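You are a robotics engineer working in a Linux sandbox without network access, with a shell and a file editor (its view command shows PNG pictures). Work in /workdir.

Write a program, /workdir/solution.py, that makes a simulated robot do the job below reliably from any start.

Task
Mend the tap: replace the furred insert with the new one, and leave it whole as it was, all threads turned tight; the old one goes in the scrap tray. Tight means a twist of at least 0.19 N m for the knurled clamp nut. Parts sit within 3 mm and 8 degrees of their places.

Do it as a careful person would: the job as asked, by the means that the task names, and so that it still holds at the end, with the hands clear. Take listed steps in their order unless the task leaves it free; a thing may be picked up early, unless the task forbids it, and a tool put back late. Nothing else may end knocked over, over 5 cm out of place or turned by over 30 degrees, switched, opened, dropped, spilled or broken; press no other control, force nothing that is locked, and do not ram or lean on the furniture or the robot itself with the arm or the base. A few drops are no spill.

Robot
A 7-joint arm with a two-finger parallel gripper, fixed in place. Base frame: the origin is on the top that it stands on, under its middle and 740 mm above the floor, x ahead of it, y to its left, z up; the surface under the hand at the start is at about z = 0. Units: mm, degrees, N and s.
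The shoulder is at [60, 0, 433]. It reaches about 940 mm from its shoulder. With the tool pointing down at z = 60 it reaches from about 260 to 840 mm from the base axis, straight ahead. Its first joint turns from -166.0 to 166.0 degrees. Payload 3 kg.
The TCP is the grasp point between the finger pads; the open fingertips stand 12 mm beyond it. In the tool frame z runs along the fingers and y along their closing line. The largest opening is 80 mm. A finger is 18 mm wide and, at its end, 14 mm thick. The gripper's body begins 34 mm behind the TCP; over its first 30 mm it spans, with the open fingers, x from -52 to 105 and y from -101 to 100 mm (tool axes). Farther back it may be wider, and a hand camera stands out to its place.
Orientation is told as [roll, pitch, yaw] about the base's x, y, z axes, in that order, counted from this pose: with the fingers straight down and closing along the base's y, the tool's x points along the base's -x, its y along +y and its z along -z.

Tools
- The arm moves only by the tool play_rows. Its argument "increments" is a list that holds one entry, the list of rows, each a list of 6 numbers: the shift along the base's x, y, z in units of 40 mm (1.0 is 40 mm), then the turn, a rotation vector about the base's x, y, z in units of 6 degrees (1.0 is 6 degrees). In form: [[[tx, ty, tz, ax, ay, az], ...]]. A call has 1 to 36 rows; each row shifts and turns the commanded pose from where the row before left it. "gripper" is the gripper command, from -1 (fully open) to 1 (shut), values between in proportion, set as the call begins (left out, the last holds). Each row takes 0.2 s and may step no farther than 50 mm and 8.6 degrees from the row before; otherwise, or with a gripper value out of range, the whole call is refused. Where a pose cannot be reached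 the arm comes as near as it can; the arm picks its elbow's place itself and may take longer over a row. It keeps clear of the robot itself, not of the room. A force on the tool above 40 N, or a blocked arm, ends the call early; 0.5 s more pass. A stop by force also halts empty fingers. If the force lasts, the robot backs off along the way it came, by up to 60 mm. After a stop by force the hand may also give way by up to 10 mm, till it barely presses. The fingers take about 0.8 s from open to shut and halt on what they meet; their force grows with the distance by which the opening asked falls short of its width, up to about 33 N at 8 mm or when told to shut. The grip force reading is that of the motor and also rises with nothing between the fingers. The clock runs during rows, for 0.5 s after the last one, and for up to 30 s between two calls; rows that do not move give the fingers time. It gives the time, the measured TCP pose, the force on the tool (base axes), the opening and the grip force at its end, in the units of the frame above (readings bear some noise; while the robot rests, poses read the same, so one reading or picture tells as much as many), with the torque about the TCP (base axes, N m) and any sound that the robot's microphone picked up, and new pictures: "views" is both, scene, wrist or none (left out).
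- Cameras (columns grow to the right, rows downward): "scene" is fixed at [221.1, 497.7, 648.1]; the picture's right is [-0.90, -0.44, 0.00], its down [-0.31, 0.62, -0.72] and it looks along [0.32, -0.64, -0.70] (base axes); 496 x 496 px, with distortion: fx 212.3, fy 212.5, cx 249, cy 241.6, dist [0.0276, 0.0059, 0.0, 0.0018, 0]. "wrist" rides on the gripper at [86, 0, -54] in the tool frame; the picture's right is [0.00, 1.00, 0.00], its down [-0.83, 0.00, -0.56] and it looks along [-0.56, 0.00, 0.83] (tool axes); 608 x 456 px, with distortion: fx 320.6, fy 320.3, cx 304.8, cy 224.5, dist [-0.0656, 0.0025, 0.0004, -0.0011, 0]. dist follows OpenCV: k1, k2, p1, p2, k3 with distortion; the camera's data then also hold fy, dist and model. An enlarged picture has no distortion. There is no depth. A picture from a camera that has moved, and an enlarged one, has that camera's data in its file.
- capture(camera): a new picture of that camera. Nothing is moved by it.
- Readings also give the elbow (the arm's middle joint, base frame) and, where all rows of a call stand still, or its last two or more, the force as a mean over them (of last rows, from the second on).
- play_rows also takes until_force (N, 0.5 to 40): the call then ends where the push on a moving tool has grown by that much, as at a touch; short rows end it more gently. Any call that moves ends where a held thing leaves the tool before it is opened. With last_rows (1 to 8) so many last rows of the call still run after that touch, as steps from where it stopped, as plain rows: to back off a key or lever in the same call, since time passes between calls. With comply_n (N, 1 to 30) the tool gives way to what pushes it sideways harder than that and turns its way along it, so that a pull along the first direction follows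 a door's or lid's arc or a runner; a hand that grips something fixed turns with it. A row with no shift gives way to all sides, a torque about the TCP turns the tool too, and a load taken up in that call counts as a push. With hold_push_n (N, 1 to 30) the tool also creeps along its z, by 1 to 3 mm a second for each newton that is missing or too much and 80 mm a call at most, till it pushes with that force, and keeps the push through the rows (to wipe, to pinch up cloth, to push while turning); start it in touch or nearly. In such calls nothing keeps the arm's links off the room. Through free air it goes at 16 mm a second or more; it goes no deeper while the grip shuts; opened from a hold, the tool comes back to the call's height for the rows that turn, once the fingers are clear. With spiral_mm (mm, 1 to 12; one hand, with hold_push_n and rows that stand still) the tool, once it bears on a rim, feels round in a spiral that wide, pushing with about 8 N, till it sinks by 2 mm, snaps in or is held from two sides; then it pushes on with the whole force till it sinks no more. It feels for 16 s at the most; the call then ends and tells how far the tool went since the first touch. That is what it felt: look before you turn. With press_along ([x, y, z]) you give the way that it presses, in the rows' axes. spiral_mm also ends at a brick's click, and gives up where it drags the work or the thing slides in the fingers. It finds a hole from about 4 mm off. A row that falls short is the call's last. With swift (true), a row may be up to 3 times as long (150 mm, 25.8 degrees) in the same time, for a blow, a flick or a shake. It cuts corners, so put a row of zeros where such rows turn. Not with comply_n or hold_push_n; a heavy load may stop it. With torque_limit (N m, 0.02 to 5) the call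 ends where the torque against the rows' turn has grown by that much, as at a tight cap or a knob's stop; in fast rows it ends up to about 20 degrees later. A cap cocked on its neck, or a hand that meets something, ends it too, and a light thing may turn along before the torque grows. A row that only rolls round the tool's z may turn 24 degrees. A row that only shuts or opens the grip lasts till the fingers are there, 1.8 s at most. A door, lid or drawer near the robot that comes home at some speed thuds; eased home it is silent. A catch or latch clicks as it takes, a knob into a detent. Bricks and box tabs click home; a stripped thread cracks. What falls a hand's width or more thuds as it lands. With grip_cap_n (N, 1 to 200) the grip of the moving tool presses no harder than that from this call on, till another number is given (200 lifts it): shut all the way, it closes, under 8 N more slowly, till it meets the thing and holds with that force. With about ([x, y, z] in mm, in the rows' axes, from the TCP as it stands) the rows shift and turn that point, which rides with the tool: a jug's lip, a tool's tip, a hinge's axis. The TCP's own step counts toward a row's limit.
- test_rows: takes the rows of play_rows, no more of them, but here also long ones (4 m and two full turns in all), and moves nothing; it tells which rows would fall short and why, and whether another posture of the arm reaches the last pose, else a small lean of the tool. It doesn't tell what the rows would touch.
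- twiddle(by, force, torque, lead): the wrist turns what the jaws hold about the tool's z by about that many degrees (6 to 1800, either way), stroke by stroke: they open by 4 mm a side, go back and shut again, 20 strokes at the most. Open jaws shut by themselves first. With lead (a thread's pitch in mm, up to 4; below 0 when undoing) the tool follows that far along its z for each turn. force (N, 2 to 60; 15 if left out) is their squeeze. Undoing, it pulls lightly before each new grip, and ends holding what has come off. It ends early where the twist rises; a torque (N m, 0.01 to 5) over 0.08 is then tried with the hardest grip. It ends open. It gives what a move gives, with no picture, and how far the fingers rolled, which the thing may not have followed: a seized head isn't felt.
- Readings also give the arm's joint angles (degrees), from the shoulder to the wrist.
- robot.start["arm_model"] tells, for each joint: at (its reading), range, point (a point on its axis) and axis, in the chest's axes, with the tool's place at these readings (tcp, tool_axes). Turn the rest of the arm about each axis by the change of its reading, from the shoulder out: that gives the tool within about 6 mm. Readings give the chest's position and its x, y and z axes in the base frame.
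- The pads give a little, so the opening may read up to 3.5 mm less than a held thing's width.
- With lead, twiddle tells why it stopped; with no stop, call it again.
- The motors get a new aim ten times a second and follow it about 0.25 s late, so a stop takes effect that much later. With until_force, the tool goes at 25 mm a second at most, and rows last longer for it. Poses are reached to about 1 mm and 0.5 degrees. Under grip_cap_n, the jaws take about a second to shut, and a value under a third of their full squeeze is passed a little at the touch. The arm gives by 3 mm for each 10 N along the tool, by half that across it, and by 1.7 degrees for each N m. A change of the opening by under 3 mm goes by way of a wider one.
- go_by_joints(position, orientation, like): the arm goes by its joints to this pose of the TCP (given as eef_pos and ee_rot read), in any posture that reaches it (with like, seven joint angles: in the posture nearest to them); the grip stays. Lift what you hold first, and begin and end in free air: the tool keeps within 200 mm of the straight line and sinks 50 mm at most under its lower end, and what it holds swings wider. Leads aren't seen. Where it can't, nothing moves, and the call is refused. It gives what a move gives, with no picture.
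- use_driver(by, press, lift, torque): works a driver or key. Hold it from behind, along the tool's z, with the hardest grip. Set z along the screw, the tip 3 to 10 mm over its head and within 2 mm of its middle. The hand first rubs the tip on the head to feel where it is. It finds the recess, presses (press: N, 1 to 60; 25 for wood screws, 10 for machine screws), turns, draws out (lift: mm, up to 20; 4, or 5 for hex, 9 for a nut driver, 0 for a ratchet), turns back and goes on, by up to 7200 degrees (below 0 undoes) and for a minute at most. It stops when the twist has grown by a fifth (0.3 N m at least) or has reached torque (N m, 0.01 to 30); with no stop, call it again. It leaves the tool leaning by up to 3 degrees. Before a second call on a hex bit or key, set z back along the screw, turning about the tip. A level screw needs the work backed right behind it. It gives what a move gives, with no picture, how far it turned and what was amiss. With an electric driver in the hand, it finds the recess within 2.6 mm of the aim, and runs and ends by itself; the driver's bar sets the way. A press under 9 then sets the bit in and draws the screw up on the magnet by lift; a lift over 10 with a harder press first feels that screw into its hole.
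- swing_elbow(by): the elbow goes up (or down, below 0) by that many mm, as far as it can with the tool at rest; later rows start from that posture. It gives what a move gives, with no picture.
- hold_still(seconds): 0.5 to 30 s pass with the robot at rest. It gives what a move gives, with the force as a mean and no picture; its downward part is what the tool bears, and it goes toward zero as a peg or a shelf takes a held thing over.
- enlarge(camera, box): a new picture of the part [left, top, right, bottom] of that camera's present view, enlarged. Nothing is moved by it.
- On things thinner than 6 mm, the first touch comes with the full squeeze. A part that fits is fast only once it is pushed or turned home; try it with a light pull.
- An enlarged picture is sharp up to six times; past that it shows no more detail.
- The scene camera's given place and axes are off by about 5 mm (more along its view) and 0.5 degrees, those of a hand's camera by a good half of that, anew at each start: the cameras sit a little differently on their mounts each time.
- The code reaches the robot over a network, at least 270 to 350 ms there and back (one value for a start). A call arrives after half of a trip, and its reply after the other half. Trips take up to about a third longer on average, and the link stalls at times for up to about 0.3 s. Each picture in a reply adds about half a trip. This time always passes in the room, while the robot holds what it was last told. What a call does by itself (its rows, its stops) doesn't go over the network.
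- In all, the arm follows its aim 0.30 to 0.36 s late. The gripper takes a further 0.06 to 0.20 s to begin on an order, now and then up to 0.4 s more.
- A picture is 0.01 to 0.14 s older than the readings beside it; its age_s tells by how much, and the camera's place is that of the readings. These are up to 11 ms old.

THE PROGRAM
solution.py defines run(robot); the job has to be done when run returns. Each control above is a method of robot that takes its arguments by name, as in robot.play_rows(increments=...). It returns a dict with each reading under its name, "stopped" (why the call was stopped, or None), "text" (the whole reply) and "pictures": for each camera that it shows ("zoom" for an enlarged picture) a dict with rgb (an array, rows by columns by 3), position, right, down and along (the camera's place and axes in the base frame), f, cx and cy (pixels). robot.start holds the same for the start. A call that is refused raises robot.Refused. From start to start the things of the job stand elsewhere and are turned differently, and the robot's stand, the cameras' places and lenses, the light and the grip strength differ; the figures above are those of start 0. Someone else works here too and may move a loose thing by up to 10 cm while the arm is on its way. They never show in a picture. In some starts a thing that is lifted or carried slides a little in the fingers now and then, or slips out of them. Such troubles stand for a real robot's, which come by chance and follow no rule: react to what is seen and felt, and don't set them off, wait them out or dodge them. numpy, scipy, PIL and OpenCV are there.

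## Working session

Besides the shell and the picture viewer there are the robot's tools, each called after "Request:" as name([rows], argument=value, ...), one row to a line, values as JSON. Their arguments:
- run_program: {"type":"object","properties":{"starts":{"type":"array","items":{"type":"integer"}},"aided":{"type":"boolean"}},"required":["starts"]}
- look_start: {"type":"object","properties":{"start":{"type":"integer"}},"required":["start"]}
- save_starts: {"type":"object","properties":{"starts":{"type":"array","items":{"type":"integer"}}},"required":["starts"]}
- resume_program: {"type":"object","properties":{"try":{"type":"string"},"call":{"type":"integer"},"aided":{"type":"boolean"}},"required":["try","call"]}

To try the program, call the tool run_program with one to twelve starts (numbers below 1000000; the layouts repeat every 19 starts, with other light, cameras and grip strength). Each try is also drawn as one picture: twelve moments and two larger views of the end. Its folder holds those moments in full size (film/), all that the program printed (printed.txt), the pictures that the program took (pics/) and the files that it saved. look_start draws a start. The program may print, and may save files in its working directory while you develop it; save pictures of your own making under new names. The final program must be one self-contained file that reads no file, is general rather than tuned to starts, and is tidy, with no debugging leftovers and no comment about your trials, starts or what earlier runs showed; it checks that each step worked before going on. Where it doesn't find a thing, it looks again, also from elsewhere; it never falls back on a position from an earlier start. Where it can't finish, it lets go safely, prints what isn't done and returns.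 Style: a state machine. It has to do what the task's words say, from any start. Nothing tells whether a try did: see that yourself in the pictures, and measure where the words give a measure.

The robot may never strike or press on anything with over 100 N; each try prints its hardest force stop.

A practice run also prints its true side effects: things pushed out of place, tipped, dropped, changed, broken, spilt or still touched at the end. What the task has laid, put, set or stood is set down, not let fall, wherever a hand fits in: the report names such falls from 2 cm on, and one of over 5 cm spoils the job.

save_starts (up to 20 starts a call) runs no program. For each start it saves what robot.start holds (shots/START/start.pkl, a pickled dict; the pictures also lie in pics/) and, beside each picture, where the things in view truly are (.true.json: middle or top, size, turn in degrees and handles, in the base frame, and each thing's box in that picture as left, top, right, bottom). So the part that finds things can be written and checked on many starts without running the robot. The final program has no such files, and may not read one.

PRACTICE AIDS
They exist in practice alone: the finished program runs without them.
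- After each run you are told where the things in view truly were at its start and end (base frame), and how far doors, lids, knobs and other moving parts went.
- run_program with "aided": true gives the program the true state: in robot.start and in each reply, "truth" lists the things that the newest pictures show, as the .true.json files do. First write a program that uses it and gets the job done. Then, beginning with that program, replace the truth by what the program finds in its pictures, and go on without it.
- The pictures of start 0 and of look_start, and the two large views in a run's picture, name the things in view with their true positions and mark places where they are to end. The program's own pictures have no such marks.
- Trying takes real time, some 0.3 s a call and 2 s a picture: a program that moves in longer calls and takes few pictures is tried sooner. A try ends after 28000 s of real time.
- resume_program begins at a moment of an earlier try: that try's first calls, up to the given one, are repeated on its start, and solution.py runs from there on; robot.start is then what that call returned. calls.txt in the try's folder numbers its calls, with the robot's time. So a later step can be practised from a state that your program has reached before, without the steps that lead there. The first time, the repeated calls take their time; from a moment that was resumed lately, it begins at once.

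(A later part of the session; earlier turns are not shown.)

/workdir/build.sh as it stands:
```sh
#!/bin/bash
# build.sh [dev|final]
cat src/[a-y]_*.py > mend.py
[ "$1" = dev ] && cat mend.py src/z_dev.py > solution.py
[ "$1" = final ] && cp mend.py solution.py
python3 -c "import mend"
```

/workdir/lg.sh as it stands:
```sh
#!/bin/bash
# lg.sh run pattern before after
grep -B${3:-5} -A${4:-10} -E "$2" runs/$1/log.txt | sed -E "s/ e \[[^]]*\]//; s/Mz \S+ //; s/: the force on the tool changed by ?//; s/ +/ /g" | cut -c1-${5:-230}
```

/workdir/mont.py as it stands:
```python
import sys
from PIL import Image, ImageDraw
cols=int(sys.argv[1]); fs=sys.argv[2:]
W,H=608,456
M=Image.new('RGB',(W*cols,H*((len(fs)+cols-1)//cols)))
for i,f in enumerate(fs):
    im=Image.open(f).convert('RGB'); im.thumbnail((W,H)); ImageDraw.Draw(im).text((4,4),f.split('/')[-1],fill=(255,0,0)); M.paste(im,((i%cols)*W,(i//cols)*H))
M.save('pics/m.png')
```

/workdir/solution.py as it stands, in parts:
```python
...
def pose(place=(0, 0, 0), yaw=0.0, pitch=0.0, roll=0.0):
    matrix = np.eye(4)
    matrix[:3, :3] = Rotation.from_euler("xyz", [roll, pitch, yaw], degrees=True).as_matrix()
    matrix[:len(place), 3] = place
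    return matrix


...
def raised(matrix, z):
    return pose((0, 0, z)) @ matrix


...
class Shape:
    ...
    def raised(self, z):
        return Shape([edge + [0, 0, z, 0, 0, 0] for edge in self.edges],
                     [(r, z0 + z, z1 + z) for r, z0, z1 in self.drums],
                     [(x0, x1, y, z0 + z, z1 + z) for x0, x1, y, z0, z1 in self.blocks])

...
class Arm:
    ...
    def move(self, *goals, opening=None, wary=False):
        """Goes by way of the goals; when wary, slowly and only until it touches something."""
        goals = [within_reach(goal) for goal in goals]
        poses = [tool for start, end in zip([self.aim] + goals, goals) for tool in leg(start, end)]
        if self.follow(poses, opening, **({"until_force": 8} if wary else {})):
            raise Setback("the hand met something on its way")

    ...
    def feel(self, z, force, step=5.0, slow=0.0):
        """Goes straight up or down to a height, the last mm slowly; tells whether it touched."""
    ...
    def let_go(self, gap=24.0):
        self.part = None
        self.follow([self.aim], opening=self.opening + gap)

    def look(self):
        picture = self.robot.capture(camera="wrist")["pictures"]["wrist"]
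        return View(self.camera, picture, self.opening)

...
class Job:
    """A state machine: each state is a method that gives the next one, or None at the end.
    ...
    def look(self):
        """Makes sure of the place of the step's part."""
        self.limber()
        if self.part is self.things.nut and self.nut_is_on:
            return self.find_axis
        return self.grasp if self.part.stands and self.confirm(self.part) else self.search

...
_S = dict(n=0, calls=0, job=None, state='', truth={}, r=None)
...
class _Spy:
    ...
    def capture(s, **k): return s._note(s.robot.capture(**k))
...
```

Request:
run_program(starts=[0,1,2,3,4,5,6,7,8,9,10,14], aided=true)

```text
start 0: the program ran to its end; ended at 427 s after 180 calls; force stops 0; side effects: none; picture: runs/041_start0/film.png
truly, at the start (base frame, mm): new insert middle [592.0, 452.0, 14.0], turned -59.0 degrees; tap shroud middle [426.0, 253.0, 121.0], turned 45.0 degrees; heat stop ring middle [425.0, 253.0, 160.0], turned 45.0 degrees; tap lever middle [452.0, 279.0, 176.0], turned 45.0 degrees; scrap tray top [695.0, 272.0, 4.0], turned -80.0 degrees; leaflet middle [484.0, 585.0, 133.0], turned 37.0 degrees
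truly, at the end (base frame, mm): new insert middle [592.0, 452.0, 14.0], turned -59.0 degrees; tap cartridge middle [426.0, 253.0, 146.0], turned 45.0 degrees; tap shroud middle [426.0, 253.0, 121.0], turned 45.0 degrees; heat stop ring middle [425.0, 253.0, 160.0], turned 45.0 degrees; tap lever middle [245.0, 314.0, 15.0], turned 115.0 degrees; scrap tray top [695.0, 272.0, 4.0], turned -80.0 degrees
DROP roll
Setback: practice
Setback: the lever did not come to rest where it should
Setback: the lever did not come to rest where it should
Setback: the lever did not come to rest where it should
Setback: the lever did not come to rest where it should
Setback: the lever did not come to rest where it should
Setback: the lever did not come to rest where it should
Setback: the lever did not come to rest where it should
Setback: the lever did not come to rest where it should
Setback: the lever slipped from the fingers
Setback: the lever slipped from the fingers
Not done: take off the lever; take off the heat stop ring; take off the shroud; take off the clamp nut; take off the cartridge; scrap the furred insert; fit the new insert; fit the cartridge; fit the clamp nut; fit the shroud; fit the heat stop ring; fit the lever
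end 426.5 calls 180 left 12

start 1: the program ran to its end; ended at 613 s after 241 calls; force stops 0; side effects: none; picture: runs/041_start1/film.png
truly, at the start (base frame, mm): new insert middle [435.0, -280.0, 14.0], turned 18.0 degrees; tap shroud middle [383.0, -494.0, 121.0], turned 135.0 degrees; heat stop ring middle [383.0, -494.0, 160.0], turned 135.0 degrees; tap lever middle [357.0, -467.0, 176.0], turned 135.0 degrees; scrap tray top [309.0, -179.0, 4.0], turned -122.0 degrees
truly, at the end (base frame, mm): new insert middle [435.0, -280.0, 14.0], turned 18.0 degrees; tap cartridge middle [384.0, -493.0, 146.0], turned 135.0 degrees; tap shroud middle [384.0, -494.0, 121.0], turned 146.0 degrees; heat stop ring middle [384.0, -492.0, 160.0], turned 146.0 degrees; tap lever middle [617.0, -421.0, 11.0], turned 112.0 degrees; scrap tray top [309.0, -179.0, 4.0], turned -122.0 degrees
DROP roll
Setback: practice
DROP high lever 104
Setback: practice
Setback: the hand met something on its way to the lever
Setback: the hand met something on its way to the lever
Setback: the hand met something on its way to the lever
Setback: the lever did not come to rest where it should
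Setback: the lever did not come to rest where it should
Setback: the lever did not come to rest where it should
Setback: the lever did not come to rest where it should
Setback: the lever did not come to rest where it should
Setback: the lever did not come to rest where it should
Setback: the lever did not come to rest where it should
Setback: the lever did not come to rest where it should
Not done: take off the lever; take off the heat stop ring; take off the shroud; take off the clamp nut; take off the cartridge; scrap the furred insert; fit the new insert; fit the cartridge; fit the clamp nut; fit the shroud; fit the heat stop ring; fit the lever
end 612.4 calls 241 left 12

start 2: the program ran to its end; ended at 356 s after 138 calls; force stops 1, the hardest at 40 N; side effects: none; picture: runs/041_start2/film.png
truly, at the start (base frame, mm): new insert middle [335.0, 77.0, 14.0], turned -111.0 degrees; tap shroud middle [570.0, -78.0, 121.0], turned 180.0 degrees; heat stop ring middle [570.0, -78.0, 160.0], turned -180.0 degrees; tap lever middle [533.0, -78.0, 176.0], turned 180.0 degrees; scrap tray top [260.0, -108.0, 4.0], turned 180.0 degrees
truly, at the end (base frame, mm): new insert middle [335.0, 77.0, 14.0], turned -111.0 degrees; tap cartridge middle [570.0, -78.0, 146.0], turned -179.0 degrees; tap shroud middle [570.0, -78.0, 121.0], turned 180.0 degrees; heat stop ring middle [570.0, -77.0, 160.0], turned -180.0 degrees; tap lever middle [433.0, 118.0, 11.0], turned -20.0 degrees; scrap tray top [260.0, -108.0, 4.0], turned 180.0 degrees
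DROP roll
Setback: practice
Setback: the lever did not come to rest where it should
Setback: the lever did not come to rest where it should
Setback: the lever did not come to rest where it should
Setback: the lever did not come to rest where it should
Setback: the lever did not come to rest where it should
Setback: the lever did not come to rest where it should
Setback: the lever did not come to rest where it should
Setback: the lever did not come to rest where it should
Setback: the lever did not come to rest where it should
Setback: the lever did not come to rest where it should
Setback: the lever did not come to rest where it should
Not done: take off the lever; take off the heat stop ring; take off the shroud; take off the clamp nut; take off the cartridge; scrap the furred insert; fit the new insert; fit the cartridge; fit the clamp nut; fit the shroud; fit the heat stop ring; fit the lever
end 355.5 calls 138 left 12

start 3: the program ran to its end; ended at 473 s after 177 calls; force stops 1, the hardest at 40 N; side effects: none; picture: runs/041_start3/film.png
truly, at the start (base frame, mm): new insert middle [653.0, 414.0, 14.0], turned 62.0 degrees; tap shroud middle [355.0, 324.0, 121.0], turned 45.0 degrees; tap lever middle [381.0, 350.0, 176.0], turned 45.0 degrees; scrap tray top [553.0, 564.0, 4.0], turned 45.0 degrees
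truly, at the end (base frame, mm): new insert middle [653.0, 414.0, 14.0], turned 62.0 degrees; tap cartridge middle [355.0, 324.0, 146.0], turned 45.0 degrees; tap shroud middle [355.0, 324.0, 121.0], turned 45.0 degrees; heat stop ring middle [354.0, 323.0, 160.0], turned 45.0 degrees; tap lever middle [143.0, 390.0, 15.0], turned -80.0 degrees; scrap tray top [553.0, 564.0, 4.0], turned 45.0 degrees
DROP roll
Setback: practice
Setback: the lever did not come to rest where it should
Setback: the lever did not come to rest where it should
Setback: the lever did not come to rest where it should
Setback: the lever did not come to rest where it should
Setback: the lever did not come to rest where it should
Setback: the lever did not come to rest where it should
Setback: the lever did not come to rest where it should
Setback: the lever did not come to rest where it should
Setback: the lever did not come to rest where it should
Setback: the lever did not come to rest where it should
Not done: take off the lever; take off the heat stop ring; take off the shroud; take off the clamp nut; take off the cartridge; scrap the furred insert; fit the new insert; fit the cartridge; fit the clamp nut; fit the shroud; fit the heat stop ring; fit the lever
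end 473.1 calls 177 left 12

start 4: the program ran to its end; ended at 411 s after 151 calls; force stops 0; side effects: none; picture: runs/041_start4/film.png
truly, at the start (base frame, mm): new insert middle [332.0, -108.0, 14.0], turned -124.0 degrees; tap shroud middle [419.0, -458.0, 121.0], turned 135.0 degrees; tap lever middle [393.0, -432.0, 176.0], turned 135.0 degrees; scrap tray top [419.0, -254.0, 4.0], turned 82.0 degrees
truly, at the end (base frame, mm): new insert middle [332.0, -108.0, 14.0], turned -124.0 degrees; tap shroud middle [419.0, -455.0, 159.0], turned 145.0 degrees; heat stop ring middle [418.0, -456.0, 197.0], turned 137.0 degrees; tap lever middle [678.0, -186.0, 15.0], turned 133.0 degrees; knurled clamp nut middle [419.0, -458.0, 117.0], turned 135.0 degrees; scrap tray top [419.0, -254.0, 4.0], turned 82.0 degrees; scrap tray middle [419.0, -254.0, 13.0], turned 82.0 degrees
DROP roll
Setback: practice
Setback: the lever did not come to rest where it should
Setback: the lever did not come to rest where it should
Setback: the lever did not come to rest where it should
Setback: the lever did not come to rest where it should
Setback: the lever did not come to rest where it should
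Setback: the lever did not come to rest where it should
Setback: the lever did not come to rest where it should
Setback: the lever did not come to rest where it should
Setback: the lever did not come to rest where it should
Setback: the lever did not come to rest where it should
Setback: the lever did not come to rest where it should
Not done: take off the lever; take off the heat stop ring; take off the shroud; take off the clamp nut; take off the cartridge; scrap the furred insert; fit the new insert; fit the cartridge; fit the clamp nut; fit the shroud; fit the heat stop ring; fit the lever
Setback: the lever slipped from the fingers
end 410.6 calls 151 left 12

start 5: the program ran to its end; ended at 436 s after 186 calls; force stops 0; side effects: none; picture: runs/041_start5/film.png
truly, at the start (base frame, mm): new insert middle [71.0, 600.0, 14.0], turned 70.0 degrees; tap shroud middle [143.0, 536.0, 121.0], turned 45.0 degrees; heat stop ring middle [143.0, 536.0, 160.0], turned 45.0 degrees; tap lever middle [169.0, 562.0, 176.0], turned 45.0 degrees; scrap tray top [341.0, 776.0, 4.0], turned 45.0 degrees
truly, at the end (base frame, mm): new insert middle [71.0, 600.0, 14.0], turned 70.0 degrees; tap cartridge middle [143.0, 536.0, 146.0], turned 45.0 degrees; tap shroud middle [143.0, 536.0, 121.0], turned 45.0 degrees; heat stop ring middle [143.0, 536.0, 160.0], turned 45.0 degrees; tap lever middle [323.0, 369.0, 15.0], turned -26.0 degrees; scrap tray top [341.0, 776.0, 4.0], turned 45.0 degrees
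DROP roll
Setback: practice
Setback: a pose was out of reach
Setback: a pose was out of reach
Setback: a pose was out of reach
Setback: a pose was out of reach
Setback: the lever did not come to rest where it should
Setback: the lever did not come to rest where it should
Setback: the lever did not come to rest where it should
Setback: the lever did not come to rest where it should
Setback: the lever did not come to rest where it should
Setback: the lever did not come to rest where it should
Setback: the lever did not come to rest where it should
Not done: take off the lever; take off the heat stop ring; take off the shroud; take off the clamp nut; take off the cartridge; scrap the furred insert; fit the new insert; fit the cartridge; fit the clamp nut; fit the shroud; fit the heat stop ring; fit the lever
end 435.6 calls 186 left 12

start 6: the program ran to its end; ended at 373 s after 139 calls; force stops 0; side effects: none; picture: runs/041_start6/film.png
truly, at the start (base frame, mm): new insert middle [431.0, -175.0, 14.0], turned 51.0 degrees; tap shroud middle [454.0, -423.0, 121.0], turned 135.0 degrees; heat stop ring middle [454.0, -423.0, 160.0], turned 135.0 degrees; tap lever middle [428.0, -397.0, 176.0], turned 135.0 degrees; scrap tray top [214.0, -225.0, 4.0], turned 135.0 degrees; leaflet middle [85.0, -428.0, 133.0], turned 154.0 degrees
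truly, at the end (base frame, mm): new insert middle [431.0, -175.0, 14.0], turned 51.0 degrees; tap shroud middle [454.0, -423.0, 121.0], turned 135.0 degrees; heat stop ring middle [455.0, -422.0, 160.0], turned 135.0 degrees; tap lever middle [674.0, -279.0, 11.0], turned -94.0 degrees; scrap tray top [214.0, -225.0, 4.0], turned 135.0 degrees
DROP roll
Setback: practice
Setback: the lever did not come to rest where it should
Setback: the lever did not come to rest where it should
Setback: the lever did not come to rest where it should
Setback: the lever did not come to rest where it should
Setback: the lever did not come to rest where it should
Setback: the lever did not come to rest where it should
Setback: the lever did not come to rest where it should
Setback: the lever did not come to rest where it should
Setback: the lever did not come to rest where it should
Setback: the lever did not come to rest where it should
Setback: the lever did not come to rest where it should
Not done: take off the lever; take off the heat stop ring; take off the shroud; take off the clamp nut; take off the cartridge; scrap the furred insert; fit the new insert; fit the cartridge; fit the clamp nut; fit the shroud; fit the heat stop ring; fit the lever
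end 372.5 calls 139 left 12

start 7: the program ran to its end; ended at 331 s after 134 calls; force stops 0; side effects: none; picture: runs/041_start7/film.png
truly, at the start (base frame, mm): new insert middle [343.0, 496.0, 14.0], turned -122.0 degrees; tap shroud middle [423.0, 383.0, 121.0], turned -135.0 degrees; heat stop ring middle [423.0, 383.0, 160.0], turned -135.0 degrees; tap lever middle [397.0, 357.0, 176.0], turned -135.0 degrees; scrap tray top [225.0, 143.0, 4.0], turned -135.0 degrees; leaflet middle [454.0, -43.0, 133.0], turned -140.0 degrees
truly, at the end (base frame, mm): new insert middle [343.0, 496.0, 14.0], turned -122.0 degrees; tap cartridge middle [423.0, 383.0, 146.0], turned -135.0 degrees; tap shroud middle [423.0, 383.0, 121.0], turned -135.0 degrees; heat stop ring middle [423.0, 384.0, 160.0], turned -135.0 degrees; tap lever middle [460.0, 567.0, 11.0], turned -39.0 degrees; scrap tray top [225.0, 143.0, 4.0], turned -135.0 degrees
DROP roll
Setback: practice
Setback: the lever did not come to rest where it should
Setback: the lever did not come to rest where it should
Setback: the lever did not come to rest where it should
Setback: the lever did not come to rest where it should
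Setback: the lever did not come to rest where it should
Setback: the lever did not come to rest where it should
Setback: the lever did not come to rest where it should
Setback: the lever did not come to rest where it should
Setback: the lever did not come to rest where it should
Setback: the lever did not come to rest where it should
Setback: the lever did not come to rest where it should
Not done: take off the lever; take off the heat stop ring; take off the shroud; take off the clamp nut; take off the cartridge; scrap the furred insert; fit the new insert; fit the cartridge; fit the clamp nut; fit the shroud; fit the heat stop ring; fit the lever
end 330.5 calls 134 left 12

start 8: the program ran to its end; ended at 686 s after 336 calls; force stops 0; side effects: none; picture: runs/041_start8/film.png
truly, at the start (base frame, mm): new insert middle [244.0, 434.0, 14.0], turned 134.0 degrees; tap shroud middle [278.0, 620.0, 121.0], turned -90.0 degrees; heat stop ring middle [278.0, 620.0, 160.0], turned -90.0 degrees; tap lever middle [278.0, 583.0, 176.0], turned -90.0 degrees; scrap tray top [308.0, 310.0, 4.0], turned -90.0 degrees
truly, at the end (base frame, mm): new insert middle [244.0, 434.0, 14.0], turned 134.0 degrees; tap cartridge middle [278.0, 620.0, 146.0], turned -90.0 degrees; tap shroud middle [278.0, 620.0, 121.0], turned -90.0 degrees; heat stop ring middle [278.0, 620.0, 160.0], turned -90.0 degrees; tap lever middle [455.0, 708.0, 15.0], turned -177.0 degrees; scrap tray top [308.0, 310.0, 4.0], turned -90.0 degrees
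DROP roll
Setback: practice
Setback: a pose was out of reach
Setback: a pose was out of reach
Setback: a pose was out of reach
Setback: a pose was out of reach
Setback: a pose was out of reach
Setback: a pose was out of reach
Setback: a pose was out of reach
Setback: a pose was out of reach
Setback: a pose was out of reach
Setback: a pose was out of reach
Setback: a pose was out of reach
Not done: take off the lever; take off the heat stop ring; take off the shroud; take off the clamp nut; take off the cartridge; scrap the furred insert; fit the new insert; fit the cartridge; fit the clamp nut; fit the shroud; fit the heat stop ring; fit the lever
end 685.9 calls 336 left 12

start 9: the program ran to its end; ended at 415 s after 156 calls; force stops 0; side effects: none; picture: runs/041_start9/film.png
truly, at the start (base frame, mm): new insert middle [581.0, 458.0, 14.0], turned 153.0 degrees; tap shroud middle [284.0, 395.0, 121.0], turned 45.0 degrees; tap lever middle [310.0, 421.0, 176.0], turned 45.0 degrees; scrap tray top [482.0, 635.0, 4.0], turned 45.0 degrees
truly, at the end (base frame, mm): new insert middle [581.0, 458.0, 14.0], turned 153.0 degrees; tap cartridge middle [284.0, 395.0, 146.0], turned 45.0 degrees; tap shroud middle [284.0, 395.0, 121.0], turned 45.0 degrees; heat stop ring middle [284.0, 394.0, 160.0], turned 45.0 degrees; tap lever middle [460.0, 308.0, 11.0], turned 1.0 degrees; scrap tray top [482.0, 635.0, 4.0], turned 45.0 degrees
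DROP roll
Setback: practice
Setback: the lever did not come to rest where it should
Setback: the lever did not come to rest where it should
Setback: the lever did not come to rest where it should
Setback: the lever did not come to rest where it should
Setback: the lever did not come to rest where it should
Setback: the lever did not come to rest where it should
Setback: the lever did not come to rest where it should
Setback: the lever did not come to rest where it should
Setback: the lever did not come to rest where it should
Setback: the lever did not come to rest where it should
Setback: the lever did not come to rest where it should
Not done: take off the lever; take off the heat stop ring; take off the shroud; take off the clamp nut; take off the cartridge; scrap the furred insert; fit the new insert; fit the cartridge; fit the clamp nut; fit the shroud; fit the heat stop ring; fit the lever
end 415.0 calls 156 left 12

start 10: the program ran to its end; ended at 1010 s after 425 calls; force stops 4, the hardest at 40 N; side effects: none; picture: runs/041_start10/film.png
truly, at the start (base frame, mm): new insert middle [512.0, 261.0, 14.0], turned -48.0 degrees; tap shroud middle [635.0, 171.0, 121.0], turned -135.0 degrees; heat stop ring middle [635.0, 171.0, 160.0], turned -135.0 degrees; tap lever middle [609.0, 145.0, 176.0], turned -135.0 degrees; scrap tray top [437.0, -69.0, 4.0], turned -135.0 degrees
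truly, at the end (base frame, mm): new insert middle [233.0, 396.0, 14.0], turned -61.0 degrees; tap cartridge middle [635.0, 171.0, 146.0], turned -135.0 degrees; tap shroud middle [635.0, 171.0, 121.0], turned -135.0 degrees; heat stop ring middle [634.0, 172.0, 160.0], turned -135.0 degrees; tap lever middle [572.0, -21.0, 11.0], turned 177.0 degrees; scrap tray top [437.0, -69.0, 4.0], turned -135.0 degrees; leaflet middle [663.0, -194.0, 133.0], turned -121.0 degrees; scrap tray middle [437.0, -69.0, 13.0], turned -135.0 degrees
DROP roll
Setback: practice
Setback: the lever did not come to rest where it should
Setback: the lever did not come to rest where it should
Setback: the lever did not come to rest where it should
Setback: the lever did not come to rest where it should
Setback: the lever did not come to rest where it should
Setback: the lever did not come to rest where it should
Setback: the lever slipped from the fingers
DROP high lever 118
Setback: practice
Setback: the hand met something on its way to the lever
Setback: the hand met something on its way to the lever
Setback: the hand met something on its way to the lever
Setback: the hand met something on its way to the lever
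Setback: the hand met something on its way to the lever
Setback: the hand met something on its way to the lever
Setback: the hand met something on its way to the lever
Setback: the hand met something on its way to the lever
Setback: the hand met something on its way to the lever
Setback: the hand met something on its way to the lever
Setback: the hand met something on its way to the lever
Not done: take off the lever; take off the heat stop ring; take off the shroud; take off the clamp nut; take off the cartridge; scrap the furred insert; fit the new insert; fit the cartridge; fit the clamp nut; fit the shroud; fit the heat stop ring; fit the lever
end 1009.5 calls 425 left 12

start 14: the program ran to its end; ended at 737 s after 321 calls; force stops 9, the hardest at 40 N; side effects: none; picture: runs/041_start14/film.png
truly, at the start (base frame, mm): new insert middle [587.0, 35.0, 14.0], turned 165.0 degrees; tap shroud middle [480.0, 178.0, 121.0], turned 0.0 degrees; tap lever middle [517.0, 178.0, 176.0], turned 0.0 degrees; scrap tray top [790.0, 208.0, 4.0], turned 0.0 degrees
truly, at the end (base frame, mm): new insert middle [557.0, -22.0, 14.0], turned 114.0 degrees; tap cartridge middle [480.0, 178.0, 146.0], turned 0.0 degrees; tap shroud middle [480.0, 178.0, 121.0], turned 0.0 degrees; heat stop ring middle [480.0, 177.0, 160.0], turned 0.0 degrees; tap lever middle [577.0, 64.0, 11.0], turned 180.0 degrees; scrap tray top [790.0, 208.0, 4.0], turned 0.0 degrees; scrap tray middle [790.0, 208.0, 13.0], turned 0.0 degrees
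DROP roll
Setback: practice
Setback: the hand met something on its way to the lever
Setback: the hand met something on its way to the lever
Setback: the hand met something on its way to the lever
Setback: the hand met something on its way to the lever
Setback: the hand met something on its way to the lever
Setback: the hand met something on its way to the lever
Setback: the hand met something on its way to the lever
Setback: the hand met something on its way to the lever
Setback: the hand met something on its way to the lever
Setback: the hand met something on its way to the lever
Setback: the hand met something on its way to the lever
Not done: take off the lever; take off the heat stop ring; take off the shroud; take off the clamp nut; take off the cartridge; scrap the furred insert; fit the new insert; fit the cartridge; fit the clamp nut; fit the shroud; fit the heat stop ring; fit the lever
end 736.6 calls 321 left 12
```

```bash
cd /workdir; ./lg.sh 041_start7 '== dangle' 9 24 215 | head -44
```

```text
64 n7 t 130.9 p [608.9, 276.1, 318.6] r [0.2, 0.2, -153.1] F [-0.8, 0.1, 0.7] w 79.6 f 0.1 j -7 22 36 111 -17 52 -169 
65 pic 020_search_leverz
 identify lever guess (608.6 275.9 2.5 y0.0 t7.0) -> (608.2 275.9 27.3 y154.1 t173.7) [0.68, 0.55, 0.49, 0.44, 0.4, 0.38] TRUE [577.0, 291.0, 11.0] y153.0 t176
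== grasp lever tries 1
 grasp pose (547.1 306.8 14.0 y154.1 t0.0) twist 122 room 45
67 n18 {'gripper': -0.58} t 141.4 p [547.5, 306.8, 54.8] r [0.0, 0.0, 154.3] F [0.0, -0.4, 0.7] w 63.7 f 0.0 j 14 47 16 114 -31 23 -101 
68 n5 t 143.3 p [547.8, 306.9, 40.4] r [0.0, 0.0, 154.3] F [-0.1, 1.0, 1.0] w 63.7 f 0.0 j 15 49 14 113 -30 22 -102 
69 n8 {'until_f': 10} t 145.9 p [547.7, 306.1, 13.1] r [0.0, 0.0, 154.3] F [-0.5, -0.2, -0.1] w 63.7 f 0.2 j 16 53 12 110 -31 20 -101 
70 n1 {'grip_ca': 2, 'gripper': 1.0} t 150.6 p [547.7, 306.0, 12.9] r [0.0, 0.0, 154.2] F [-0.8, -0.7, -0.3] w 18.1 f 5.0 j 17 53 12 110 -31 20 -101 
== dangle lever tries 1
71 n29 {'until_f': 10} t 157.3 p [547.1, 305.8, 149.0] r [0.0, -0.1, 154.3] F [-0.2, -0.7, -2.4] w 18.1 f 3.5 j 9 34 22 120 -25 30 -105 
72 n14 t 161.1 p [547.3, 306.5, 309.4] r [0.2, 28.3, 154.2] F [-0.3, -0.1, -1.5] w 18.1 f 3.4 j 13 12 24 127 -50 39 -79 
73 n2 {'grip_ca': 200, 'gripper': 1.0} t 162.4 p [547.3, 306.6, 309.4] r [0.1, 28.2, 154.3] F [0.8, -0.7, -2.1] w 17.5 f 35.9 j 13 12 24 127 -50 39 -80 
== regrasp lever tries 1
74 n1 t 163.6 p [547.3, 306.6, 309.4] r [0.1, 28.2, 154.3] F [-0.4, 0.4, -1.6] w 17.5 f 36.0 j 13 12 24 127 -50 39 -80 
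== park lever tries 1
76 n19 t 168.8 p [587.8, 333.8, 152.7] r [-3.6, -42.3, 156.3] F [1.1, 0.4, -1.2] w 17.5 f 36.1 j -2 57 32 85 7 71 -134 
77 n24 {'until_f': 4} t 174.5 p [588.3, 334.7, 72.7] r [-3.4, -42.6, 156.2] F [-0.2, -0.1, -1.6] w 17.5 f 36.0 j 1 67 30 78 4 68 -136 
!! Setback the lever did not come to rest where it should
!! Setback the lever did not come to rest where it should
== back_off lever tries 2
== lift lever tries 2
78 n6 {'until_f': 15} t 176.7 p [588.6, 334.3, 98.1] r [-3.4, -42.6, 156.2] F [-1.0, -0.6, -1.7] w 17.5 f 36.0 j 0 64 31 81 5 69 -136 
== regrasp lever tries 2
79 n6 t 178.8 p [588.2, 334.5, 229.4] r [-3.4, -42.6, 156.2] F [0.6, 0.2, -1.5] w 17.5 f 35.6 j -3 49 34 86 9 76 -132 
== park lever tries 2
81 n10 t 182.2 p [564.0, 295.6, 153.6] r [-3.4, -42.4, -177.0] F [1.1, 0.3, -1.3] w 17.5 f 36.2 j 1 58 32 81 -6 85 -150 
82 n24 {'until_f': 4} t 188.0 p [564.9, 294.6, 73.1] r [-3.4, -42.4, -177.0] F [0.0, 0.3, -1.7] w 17.5 f 35.4 j 3 67 29 75 -9 81 -152 
!! Setback the lever did not come to rest where it should
!! Setback the lever did not come to rest where it should
== back_off lever tries 3
== lift lever tries 3
83 n6 {'until_f': 15} t 190.1 p [565.5, 295.0, 98.8] r [-3.4, -42.4, -177.1] F [0.4, 0.3, -1.2] w 17.5 f 35.8 j 2 64 30 77 -8 82 -151 
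== regrasp lever tries 3
```

```bash
cd /workdir; for s in 0 1 2 3 4 5 6 7 8 9 10 14; do echo "-- $s"; grep -E "identify" runs/041_start$s/log.txt | grep -v None | head -2 | sed 's/.*-> //' | cut -c1-170; grep -A4 "== dangle" runs/041_start$s/log.txt | grep -oE " w [0-9.]+" | head -4 | tr '\n' ' '; echo; done
```

```text
-- 0
(600.2 -40.6 25.0 y-157.3 t180.0) [0.74, 0.7, 0.53, 0.49, 0.39, 0.34] TRUE [567.0, -54.0, 11.0] y-157.0 t176
(438.5 103.4 26.0 y161.9 t174.9) [0.72, 0.64, 0.43, 0.42, 0.36, 0.32] TRUE [404.0, 115.0, 11.0] y162.0 t176
 w 18.0  w 18.0  w 17.4  w 10.5 
-- 1
(182.5 -530.6 2.5 y45.5 t7.0) [0.54, 0.52, 0.5, 0.37, 0.29, 0.23] TRUE [210.0, -503.0, 11.0] y45.0 t7
(219.9 -574.7 25.0 y107.8 t180.0) [0.69, 0.67, 0.46, 0.43, 0.34, 0.32] TRUE [210.0, -540.0, 11.0] y106.0 t176
 w 17.9  w 17.9  w 17.7 
-- 2
(650.6 -177.3 18.7 y54.9 t90.0) [0.66, 0.66, 0.43, 0.35, 0.34, 0.33] TRUE [682.0, -156.0, 15.0] y55.0 t90
 w 11.0  w 11.0  w 10.9 
-- 3
(535.1 61.0 25.9 y169.3 t174.7) [0.78, 0.67, 0.62, 0.6, 0.32, 0.28] TRUE [500.0, 68.0, 11.0] y169.0 t176
(504.5 337.5 18.7 y-54.8 t90.0) [0.6, 0.6, 0.45, 0.4, 0.4, 0.39] TRUE [536.0, 316.0, 15.0] y-54.0 t90
 w 17.7  w 17.7  w 17.9  w 11.0 
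-- 4
(234.8 -563.6 18.7 y48.7 t90.0) [0.58, 0.58, 0.35, 0.34, 0.31, 0.3] TRUE [269.0, -545.0, 15.0] y48.0 t90
 w 10.9  w 10.9  w 10.7 
-- 5
(19.0 244.5 25.0 y47.6 t180.0) [0.77, 0.77, 0.54, 0.52, 0.35, 0.33] TRUE [43.0, 270.0, 11.0] y47.0 t176
(19.0 244.3 25.0 y47.5 t180.0) [0.76, 0.74, 0.5, 0.45, 0.28, 0.28] TRUE [43.0, 270.0, 11.0] y47.0 t176
 w 18.1 
-- 6
(592.3 -367.3 26.3 y70.8 t175.1) [0.6, 0.53, 0.41, 0.41, 0.3, 0.27] TRUE [604.0, -333.0, 11.0] y71.0 t176
 w 18.1  w 17.6  w 17.5 
-- 7
(608.2 275.9 27.3 y154.1 t173.7) [0.68, 0.55, 0.49, 0.44, 0.4, 0.38] TRUE [577.0, 291.0, 11.0] y153.0 t176
 w 18.1  w 18.1  w 17.5 
-- 8
(490.8 722.7 19.5 y-176.3 t90.7) [0.61, 0.55, 0.44, 0.43, 0.37, 0.35] TRUE [455.0, 708.0, 15.0] y-177.0 t90
(491.0 722.6 19.9 y-177.1 t89.5) [0.59, 0.51, 0.45, 0.42, 0.37, 0.33] TRUE [455.0, 708.0, 15.0] y-177.0 t90

-- 9
(492.2 258.2 25.0 y-54.5 t180.0) [0.7, 0.67, 0.55, 0.51, 0.38, 0.32] TRUE [512.0, 229.0, 11.0] y-57.0 t176
 w 18.0  w 18.0  w 17.8 
-- 10
(475.6 277.8 25.0 y10.9 t180.0) [0.76, 0.72, 0.6, 0.54, 0.37, 0.35] TRUE [510.0, 284.0, 11.0] y11.0 t176
(508.9 309.2 2.5 y-106.2 t7.0) [0.66, 0.64, 0.51, 0.44, 0.32, 0.31] TRUE [498.0, 272.0, 11.0] y-106.0 t7
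 w 17.9  w 18.0  w 17.7 
-- 14
(613.0 63.8 25.0 y179.1 t180.0) [0.71, 0.7, 0.43, 0.41, 0.38, 0.33] TRUE [577.0, 64.0, 11.0] y180.0 t176
(613.0 63.7 25.0 y179.2 t180.0) [0.75, 0.69, 0.46, 0.42, 0.42, 0.32] TRUE [577.0, 64.0, 11.0] y180.0 t176
```

```bash
cd /workdir; ./lg.sh 041_start14 'met something' 8 1 200 | head -24; echo; ./lg.sh 041_start10 'met something' 8 0 200 | head -19; echo; ./lg.sh 041_start1 'met something' 7 0 200 | head -9; grep -h "STOP" runs/041_start{2,3}/log.txt | grep -v until_f | cut -c1-220 | head -4
```

```text
64 n7 t 135.6 p [613.2, 64.0, 228.1] r [0.1, -0.1, -83.4] F [0.5, 0.3, 0.5] w 79.6 f 0.1 j 72 46 -68 122 57 53 54 
65 pic 020_search_leverz
 identify lever guess (613.4 64.5 2.5 y0.0 t7.0) -> (613.0 63.8 25.0 y179.1 t180.0) [0.71, 0.7, 0.43, 0.41, 0.38, 0.33] TRUE [577.0, 64.0, 11.0] y180.0 t176
== grasp lever tries 1
 grasp pose (543.0 64.8 17.0 y-0.9 t0.0) twist -9 room -2
68 n20 {'gripper': -0.58} t 146.8 p [541.3, 63.4, 58.2] r [0.1, -0.1, -1.1] F [1.1, 0.4, -0.4] w 64.0 f 0.2 j 52 48 -35 127 70 27 -40 
69 n6 t 149.1 p [543.1, 64.8, 43.2] r [0.1, -0.1, -1.0] F [-0.4, 0.1, -1.3] w 64.0 f 0.2 j 50 50 -33 126 71 26 -40 
70 n8 {'until_f': 10} t 150.9 p [543.7, 64.2, 32.0] r [0.2, -0.1, -1.0] F [0.2, -0.3, 0.0] w 64.0 f 0.0 j 49 52 -32 124 72 26 -41 STOP stopped in row 6: the force on the tool passed its ['stops so far
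!! Setback the hand met something on its way to the lever
== back_off lever tries 2
--
90 n7 t 199.9 p [613.5, 62.8, 230.5] r [0.3, 0.1, -173.2] F [-0.3, -0.5, -0.8] w 79.6 f 0.0 j -25 22 31 125 -20 37 -167 ['stops so far: 1, the hardest at 40 N']
91 pic 028_search_leverz
 identify lever guess (613.6 63.7 2.5 y0.0 t7.0) -> (613.0 63.7 25.0 y179.2 t180.0) [0.75, 0.69, 0.46, 0.42, 0.42, 0.32] TRUE [577.0, 64.0, 11.0] y180.0 t176
== grasp lever tries 2
 grasp pose (543.0 64.7 17.0 y-0.8 t0.0) twist -8 room -2
94 n33 {'gripper': -0.58} t 213.7 p [542.9, 65.0, 59.3] r [0.1, -0.2, -1.0] F [0.7, -1.0, -0.1] w 63.8 f 0.1 j 5 38 2 134 -6 9 13 ['stops so far: 1, the hardest at 40 N']
95 n6 t 215.9 p [543.9, 63.6, 44.4] r [0.1, -0.2, -1.0] F [0.6, 0.6, -0.7] w 63.8 f 0.1 j 5 40 1 132 -6 7 13 ['stops so far: 1, the hardest at 40 N']
96 n8 {'until_f': 10} t 218.0 p [543.9, 63.4, 30.8] r [0.4, -0.2, -1.0] F [-0.6, -1.3, -0.5] w 63.8 f 0.0 j 5 43 1 131 -6 6 13 STOP stopped in row 6['stops so far: 1, the hardest at 40 N']
!! Setback the hand met something on its way to the lever
== back_off lever tries 3
--
114 n7 t 256.7 p [613.6, 63.4, 229.5] r [0.0, -0.1, -83.4] F [0.2, 0.0, 0.6] w 79.6 f 0.0 j 36 22 -29 125 18 36 78 ['stops so far: 1, the hardest at 40 N']
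115 pic 036_search_leverz

171 pic 036_search_leverz
 identify lever guess (608.0 -22.1 2.5 y0.0 t7.0) -> (607.7 -21.9 25.0 y178.6 t180.0) [0.64, 0.61, 0.55, 0.5, 0.5, 0.49] TRUE [572.0, -21.0, 11.0] y177.0 t176
== grasp lever tries 1
 grasp pose (537.8 -20.2 17.0 y-1.4 t0.0) twist 1 room -5
174 n23 {'gripper': -0.58} t 441.4 p [534.4, -18.9, 61.0] r [0.0, 0.0, -1.2] F [0.1, 0.1, 0.3] w 63.3 f 0.0 j 3 37 -3 136 13 8 -11 
175 n6 t 443.6 p [536.1, -19.3, 45.3] r [0.0, 0.0, -1.2] F [0.3, -0.4, -0.1] w 63.3 f 0.1 j 2 40 -2 134 13 7 -11 
176 n3 t 445.2 p [537.1, -20.0, 44.5] r [0.0, 0.0, -1.7] F [0.5, 0.6, -0.4] w 63.3 f 0.1 j 2 40 -2 134 13 7 -11 
177 n8 {'until_f': 10} t 447.1 p [538.0, -19.5, 35.6] r [0.9, 0.0, -1.2] F [0.2, -0.7, -0.2] w 63.3 f 0.0 j 0 41 -1 133 13 6 -12 STOP stopped in row 5
!! Setback the hand met something on its way to the lever
--
195 n7 t 485.9 p [609.1, -22.4, 320.0] r [0.0, -0.2, -92.4] F [-0.6, -0.8, -0.4] w 80.1 f 0.1 j 21 9 -24 126 5 46 87 
196 pic 044_search_leverz
 identify lever guess (607.8 -21.4 2.5 y0.0 t7.0) -> (607.7 -21.7 25.0 y178.9 t180.0) [0.64, 0.6, 0.46, 0.46, 0.35, 0.34] TRUE [572.0, -21.0, 11.0] y177.0 t176
== grasp lever tries 2
 grasp pose (537.7 -20.4 17.0 y-1.1 t0.0) twist 1 room -5
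199 n23 {'gripper': -0.58} t 497.7 p [539.9, -19.7, 57.7] r [0.1, -0.2, -1.1] F [-0.3, -1.2, 0.9] w 63.0 f 0.0 j 7 38 -6 134 23 9 -19 
200 n6 t 499.9 p [538.9, -20.1, 44.3] r [0.1, -0.2, -1.1] F [0.0, -0.7, 0.2] w 63.0 f 0.1 j 6 40 -4 133 23 8 -19 
201 n8 {'until_f': 10} t 502.0 p [538.3, -20.6, 35.7] r [0.7, -0.4, -0.9] F [-0.8, -0.2, 1.8] w 63.0 f 0.0 j 4 42 -3 132 23 6 -20 STOP stopped in row 6
!! Setback the hand met something on its way to the lever

109 pic 032_search_leverz
 identify lever guess (220.0 -574.7 2.5 y0.0 t7.0) -> (219.9 -574.7 25.0 y107.8 t180.0) [0.69, 0.67, 0.46, 0.43, 0.34, 0.32] TRUE [210.0, -540.0, 11.0] y106.0 t176
== grasp lever tries 1
 grasp pose (198.5 -508.0 17.0 y-72.2 t0.0) twist 3 room 20
111 n24 {'gripper': -0.58} t 248.1 p [198.3, -506.6, 59.5] r [0.1, -0.2, -72.2] F [0.3, -0.1, 1.1] w 62.9 f 0.2 j -66 41 -6 126 18 14 -16 
112 n6 t 250.3 p [198.3, -507.7, 45.1] r [-0.6, -0.3, -72.2] F [1.6, 0.6, 3.0] w 62.9 f 0.0 j -65 43 -6 124 18 13 -15 
113 n8 {'until_f': 10} t 252.4 p [198.2, -506.6, 31.2] r [-0.4, -0.2, -72.2] F [0.7, 0.6, -0.6] w 62.9 f 0.2 j -66 45 -6 124 18 12 -16 STOP stopped in row 6
!! Setback the hand met something on its way to the lever
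--
```

```bash
cd /workdir; python3 mont.py 3 runs/041_start1/0{25,26,27,29,30,31}_*.png; ./lg.sh 041_start1 'met something' 7 0 200 | sed -n 10,27p; grep -h "STOP" runs/041_start{2,3,10,14}/log.txt | grep -v until_f | cut -c1-250 | head -4;  grep -B3 -m1 "hardest at 40" runs/041_start2/log.txt | cut -c1-250
```

```text
132 pic 040_search_leverz
 identify lever guess (219.9 -574.7 2.5 y0.0 t7.0) -> (219.9 -574.7 25.0 y107.8 t180.0) [0.68, 0.68, 0.47, 0.44, 0.32, 0.31] TRUE [210.0, -540.0, 11.0] y106.0 t176
== grasp lever tries 2
 grasp pose (198.5 -508.0 17.0 y-72.2 t0.0) twist 3 room 20
134 n24 {'gripper': -0.58} t 303.8 p [199.9, -508.3, 59.8] r [-0.1, -0.1, -72.0] F [-0.6, -0.1, -0.3] w 62.8 f 0.0 j -61 41 -10 125 26 16 -21 
135 n6 t 306.0 p [198.8, -507.9, 44.6] r [-0.1, -0.2, -72.0] F [-0.2, -0.4, 0.0] w 62.8 f 0.1 j -62 44 -9 124 26 14 -22 
136 n8 {'until_f': 10} t 308.5 p [199.6, -508.0, 24.9] r [-0.4, -0.3, -72.0] F [0.5, -0.8, 0.7] w 62.8 f 0.2 j -62 47 -8 122 26 12 -22 STOP stopped in row 8
!! Setback the hand met something on its way to the lever
--
155 pic 048_search_leverz
 identify lever guess (219.9 -574.5 2.5 y0.0 t7.0) -> (219.7 -574.4 25.0 y107.8 t180.0) [0.64, 0.64, 0.47, 0.43, 0.31, 0.28] TRUE [210.0, -540.0, 11.0] y106.0 t176
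== grasp lever tries 3
 grasp pose (198.4 -507.7 17.0 y-72.2 t0.0) twist 3 room 19
157 n24 {'gripper': -0.58} t 360.4 p [198.0, -509.6, 59.3] r [0.2, 0.1, -72.3] F [0.0, -0.3, 0.4] w 63.0 f 0.1 j -56 42 -14 124 34 18 -27 
158 n6 t 362.6 p [198.1, -508.6, 44.2] r [0.2, 0.1, -72.3] F [0.7, 1.1, 0.0] w 63.0 f 0.0 j -57 45 -13 123 35 16 -28 
159 n8 {'until_f': 10} t 365.2 p [198.6, -508.5, 23.2] r [0.2, 0.1, -72.3] F [-0.5, -0.5, -0.3] w 63.0 f 0.0 j -58 48 -12 121 36 15 -29 STOP stopped in row 8
!! Setback the hand met something on its way to the lever
117  n19  t 308.1 p [484.4, 325.0, 153.8] e [-0.2 -1.7  0.2] r [-0.3, -38.1, 102.0] F [0.5, 0.6, -0.5] Mz -0.01 w 0.1 f 24.3 j 18 28 14 129 72 31 -138 STOP stopped in row 19: the held thing left the tool; t ['heard: thud']
134  n10  t 341.6 p [466.3, 118.6, 145.1] e [ 1.  -0.6  0. ] r [-38.3, -4.7, 8.7] F [-0.5, 0.0, -1.0] Mz 0.01 w 10.9 f 40.2 j -4 26 30 139 -69 56 77  
135  n24 {'until_f': 4} t 347.4 p [464.9, 119.7, 66.4] e [-0.4  0.5  1.3] r [-38.3, -4.7, 8.8] F [0.5, -0.4, -1.0] Mz -0.03 w 10.9 f 39.9 j 0 39 24 132 -78 55 86  
!! Setback the lever did not come to rest where it should
136  n20 {'until_f': 5} t 351.2 p [465.1, 119.4, 31.1] e [-0.2  0.2 21.1] r [-38.0, -4.6, 8.8] F [-1.3, 1.6, -1.7] Mz 0.01 w 10.9 f 40.5 j 1 45 23 129 -82 55 88 STOP stopped in row 15: the force on the tool passed it ['stops so far: 1, the hardest at
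```

View /workdir/pics/m.png

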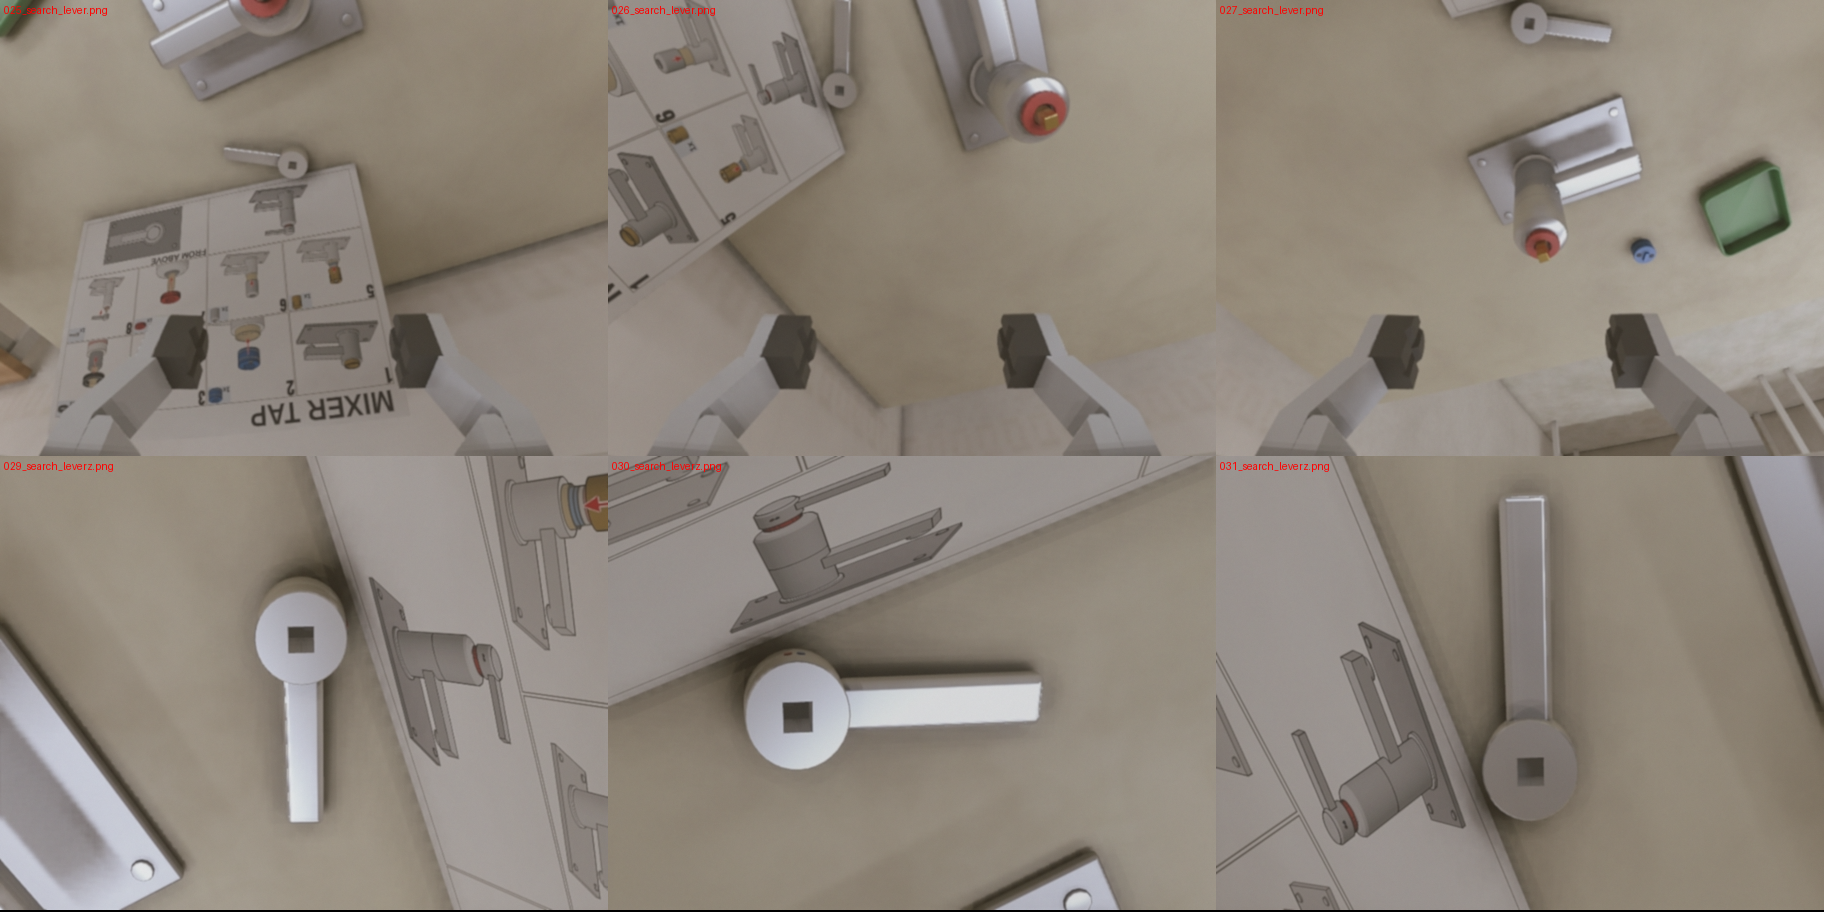

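```bash
cd /workdir; grep -m1 -A3 "== park" <(sed -n '/== dangle/,$p' runs/041_start2/log.txt) | cut -c1-120; cat > exp2.py <<'E'

class _Shim:
    def __init__(s, robot):
        s.r = robot; s.Refused = robot.Refused
        s.start = dict(robot.start); s.start['pictures'] = robot.capture(camera='wrist')['pictures']
    def __getattr__(s, k): return getattr(s.r, k)
def run(robot):
    spy = _Spy(_Shim(robot)); job = _S['job'] = Job(spy); arm = job.arm
    def tr(tag):
        arm.look(); t = _S['truth'].get('tap lever'); print(tag, np.round(arm.tool[:3,3]), 'w', arm.opening, 'F', _S['r']['contact_force'], t and [t[k] for k in t if k in ('centre','yaw','tilt')]); return t
    tr('start')
    for z in (85, 75, 65, 58, 52):
        tr('touch' if arm.feel(z, 4, step=2) else 'free')
    arm.let_go(); tr('open'); arm.move(arm.aim @ pose((0,0,-35))); arm.move(raised(arm.aim, 100)); tr('end')
E
./build.sh dev; cat exp2.py >> solution.py
```

```text
== park lever tries 1
76  n21  t 175.8 p [732.9, -28.9, 143.9] e [ 0.8  0.6 -1.2] r [-38.4, -4.4, -36.5] F [-0.2, -0.3, -1.0] Mz -0.01 w 10.9 
77  n24 {'until_f': 4} t 181.6 p [732.8, -28.3, 65.4] e [0.7 1.2 0.3] r [-38.4, -4.4, -36.5] F [-0.6, 0.0, -1.1] Mz 0.0 
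!! Setback the lever did not come to rest where it should
```

Request:
resume_program(try="041_start7", call=76, aided=true)

```text
start 7: the program ran to its end; ended at 191 s after 17 calls; force stops 0; side effects: none; picture: runs/042_start7/film.png
truly, at the start (base frame, mm): new insert middle [343.0, 496.0, 14.0], turned -122.0 degrees; tap shroud middle [423.0, 383.0, 121.0], turned -135.0 degrees; heat stop ring middle [423.0, 383.0, 160.0], turned -135.0 degrees; tap lever middle [397.0, 357.0, 176.0], turned -135.0 degrees; scrap tray top [225.0, 143.0, 4.0], turned -135.0 degrees; leaflet middle [454.0, -43.0, 133.0], turned -140.0 degrees
truly, at the end (base frame, mm): new insert middle [343.0, 496.0, 14.0], turned -122.0 degrees; tap cartridge middle [423.0, 383.0, 146.0], turned -135.0 degrees; tap shroud middle [423.0, 383.0, 121.0], turned -135.0 degrees; heat stop ring middle [422.0, 384.0, 160.0], turned -135.0 degrees; tap lever middle [538.0, 249.0, 15.0], turned 160.0 degrees; scrap tray top [225.0, 143.0, 4.0], turned -135.0 degrees; leaflet middle [454.0, -43.0, 133.0], turned -140.0 degrees
start [588. 334. 152.] w 0.1 F [0.2, -1.1, -0.2] [[538.0, 249.0, 15.0], 160.0, 90]
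free [588. 334.  86.] w 0.1 F [-0.8, 0.4, 1.2] [[538.0, 249.0, 15.0], 160.0, 90]
free [588. 334.  76.] w 0.1 F [0.4, 0.4, -0.4] [[538.0, 249.0, 15.0], 160.0, 90]
free [588. 334.  66.] w 0.1 F [-0.1, -0.4, 0.0] [[538.0, 249.0, 15.0], 160.0, 90]
free [588. 334.  58.] w 0.1 F [0.3, -0.6, 0.1] [[538.0, 249.0, 15.0], 160.0, 90]
free [588. 334.  53.] w 0.1 F [-0.2, -0.6, -0.2] [[538.0, 249.0, 15.0], 160.0, 90]
open [588. 334.  53.] w 24.0 F [0.3, -0.2, 0.5] [[538.0, 249.0, 15.0], 160.0, 90]
end [610. 323. 179.] w 24.0 F [-0.2, 0.8, -0.2] [[538.0, 249.0, 15.0], 160.0, 90]
```

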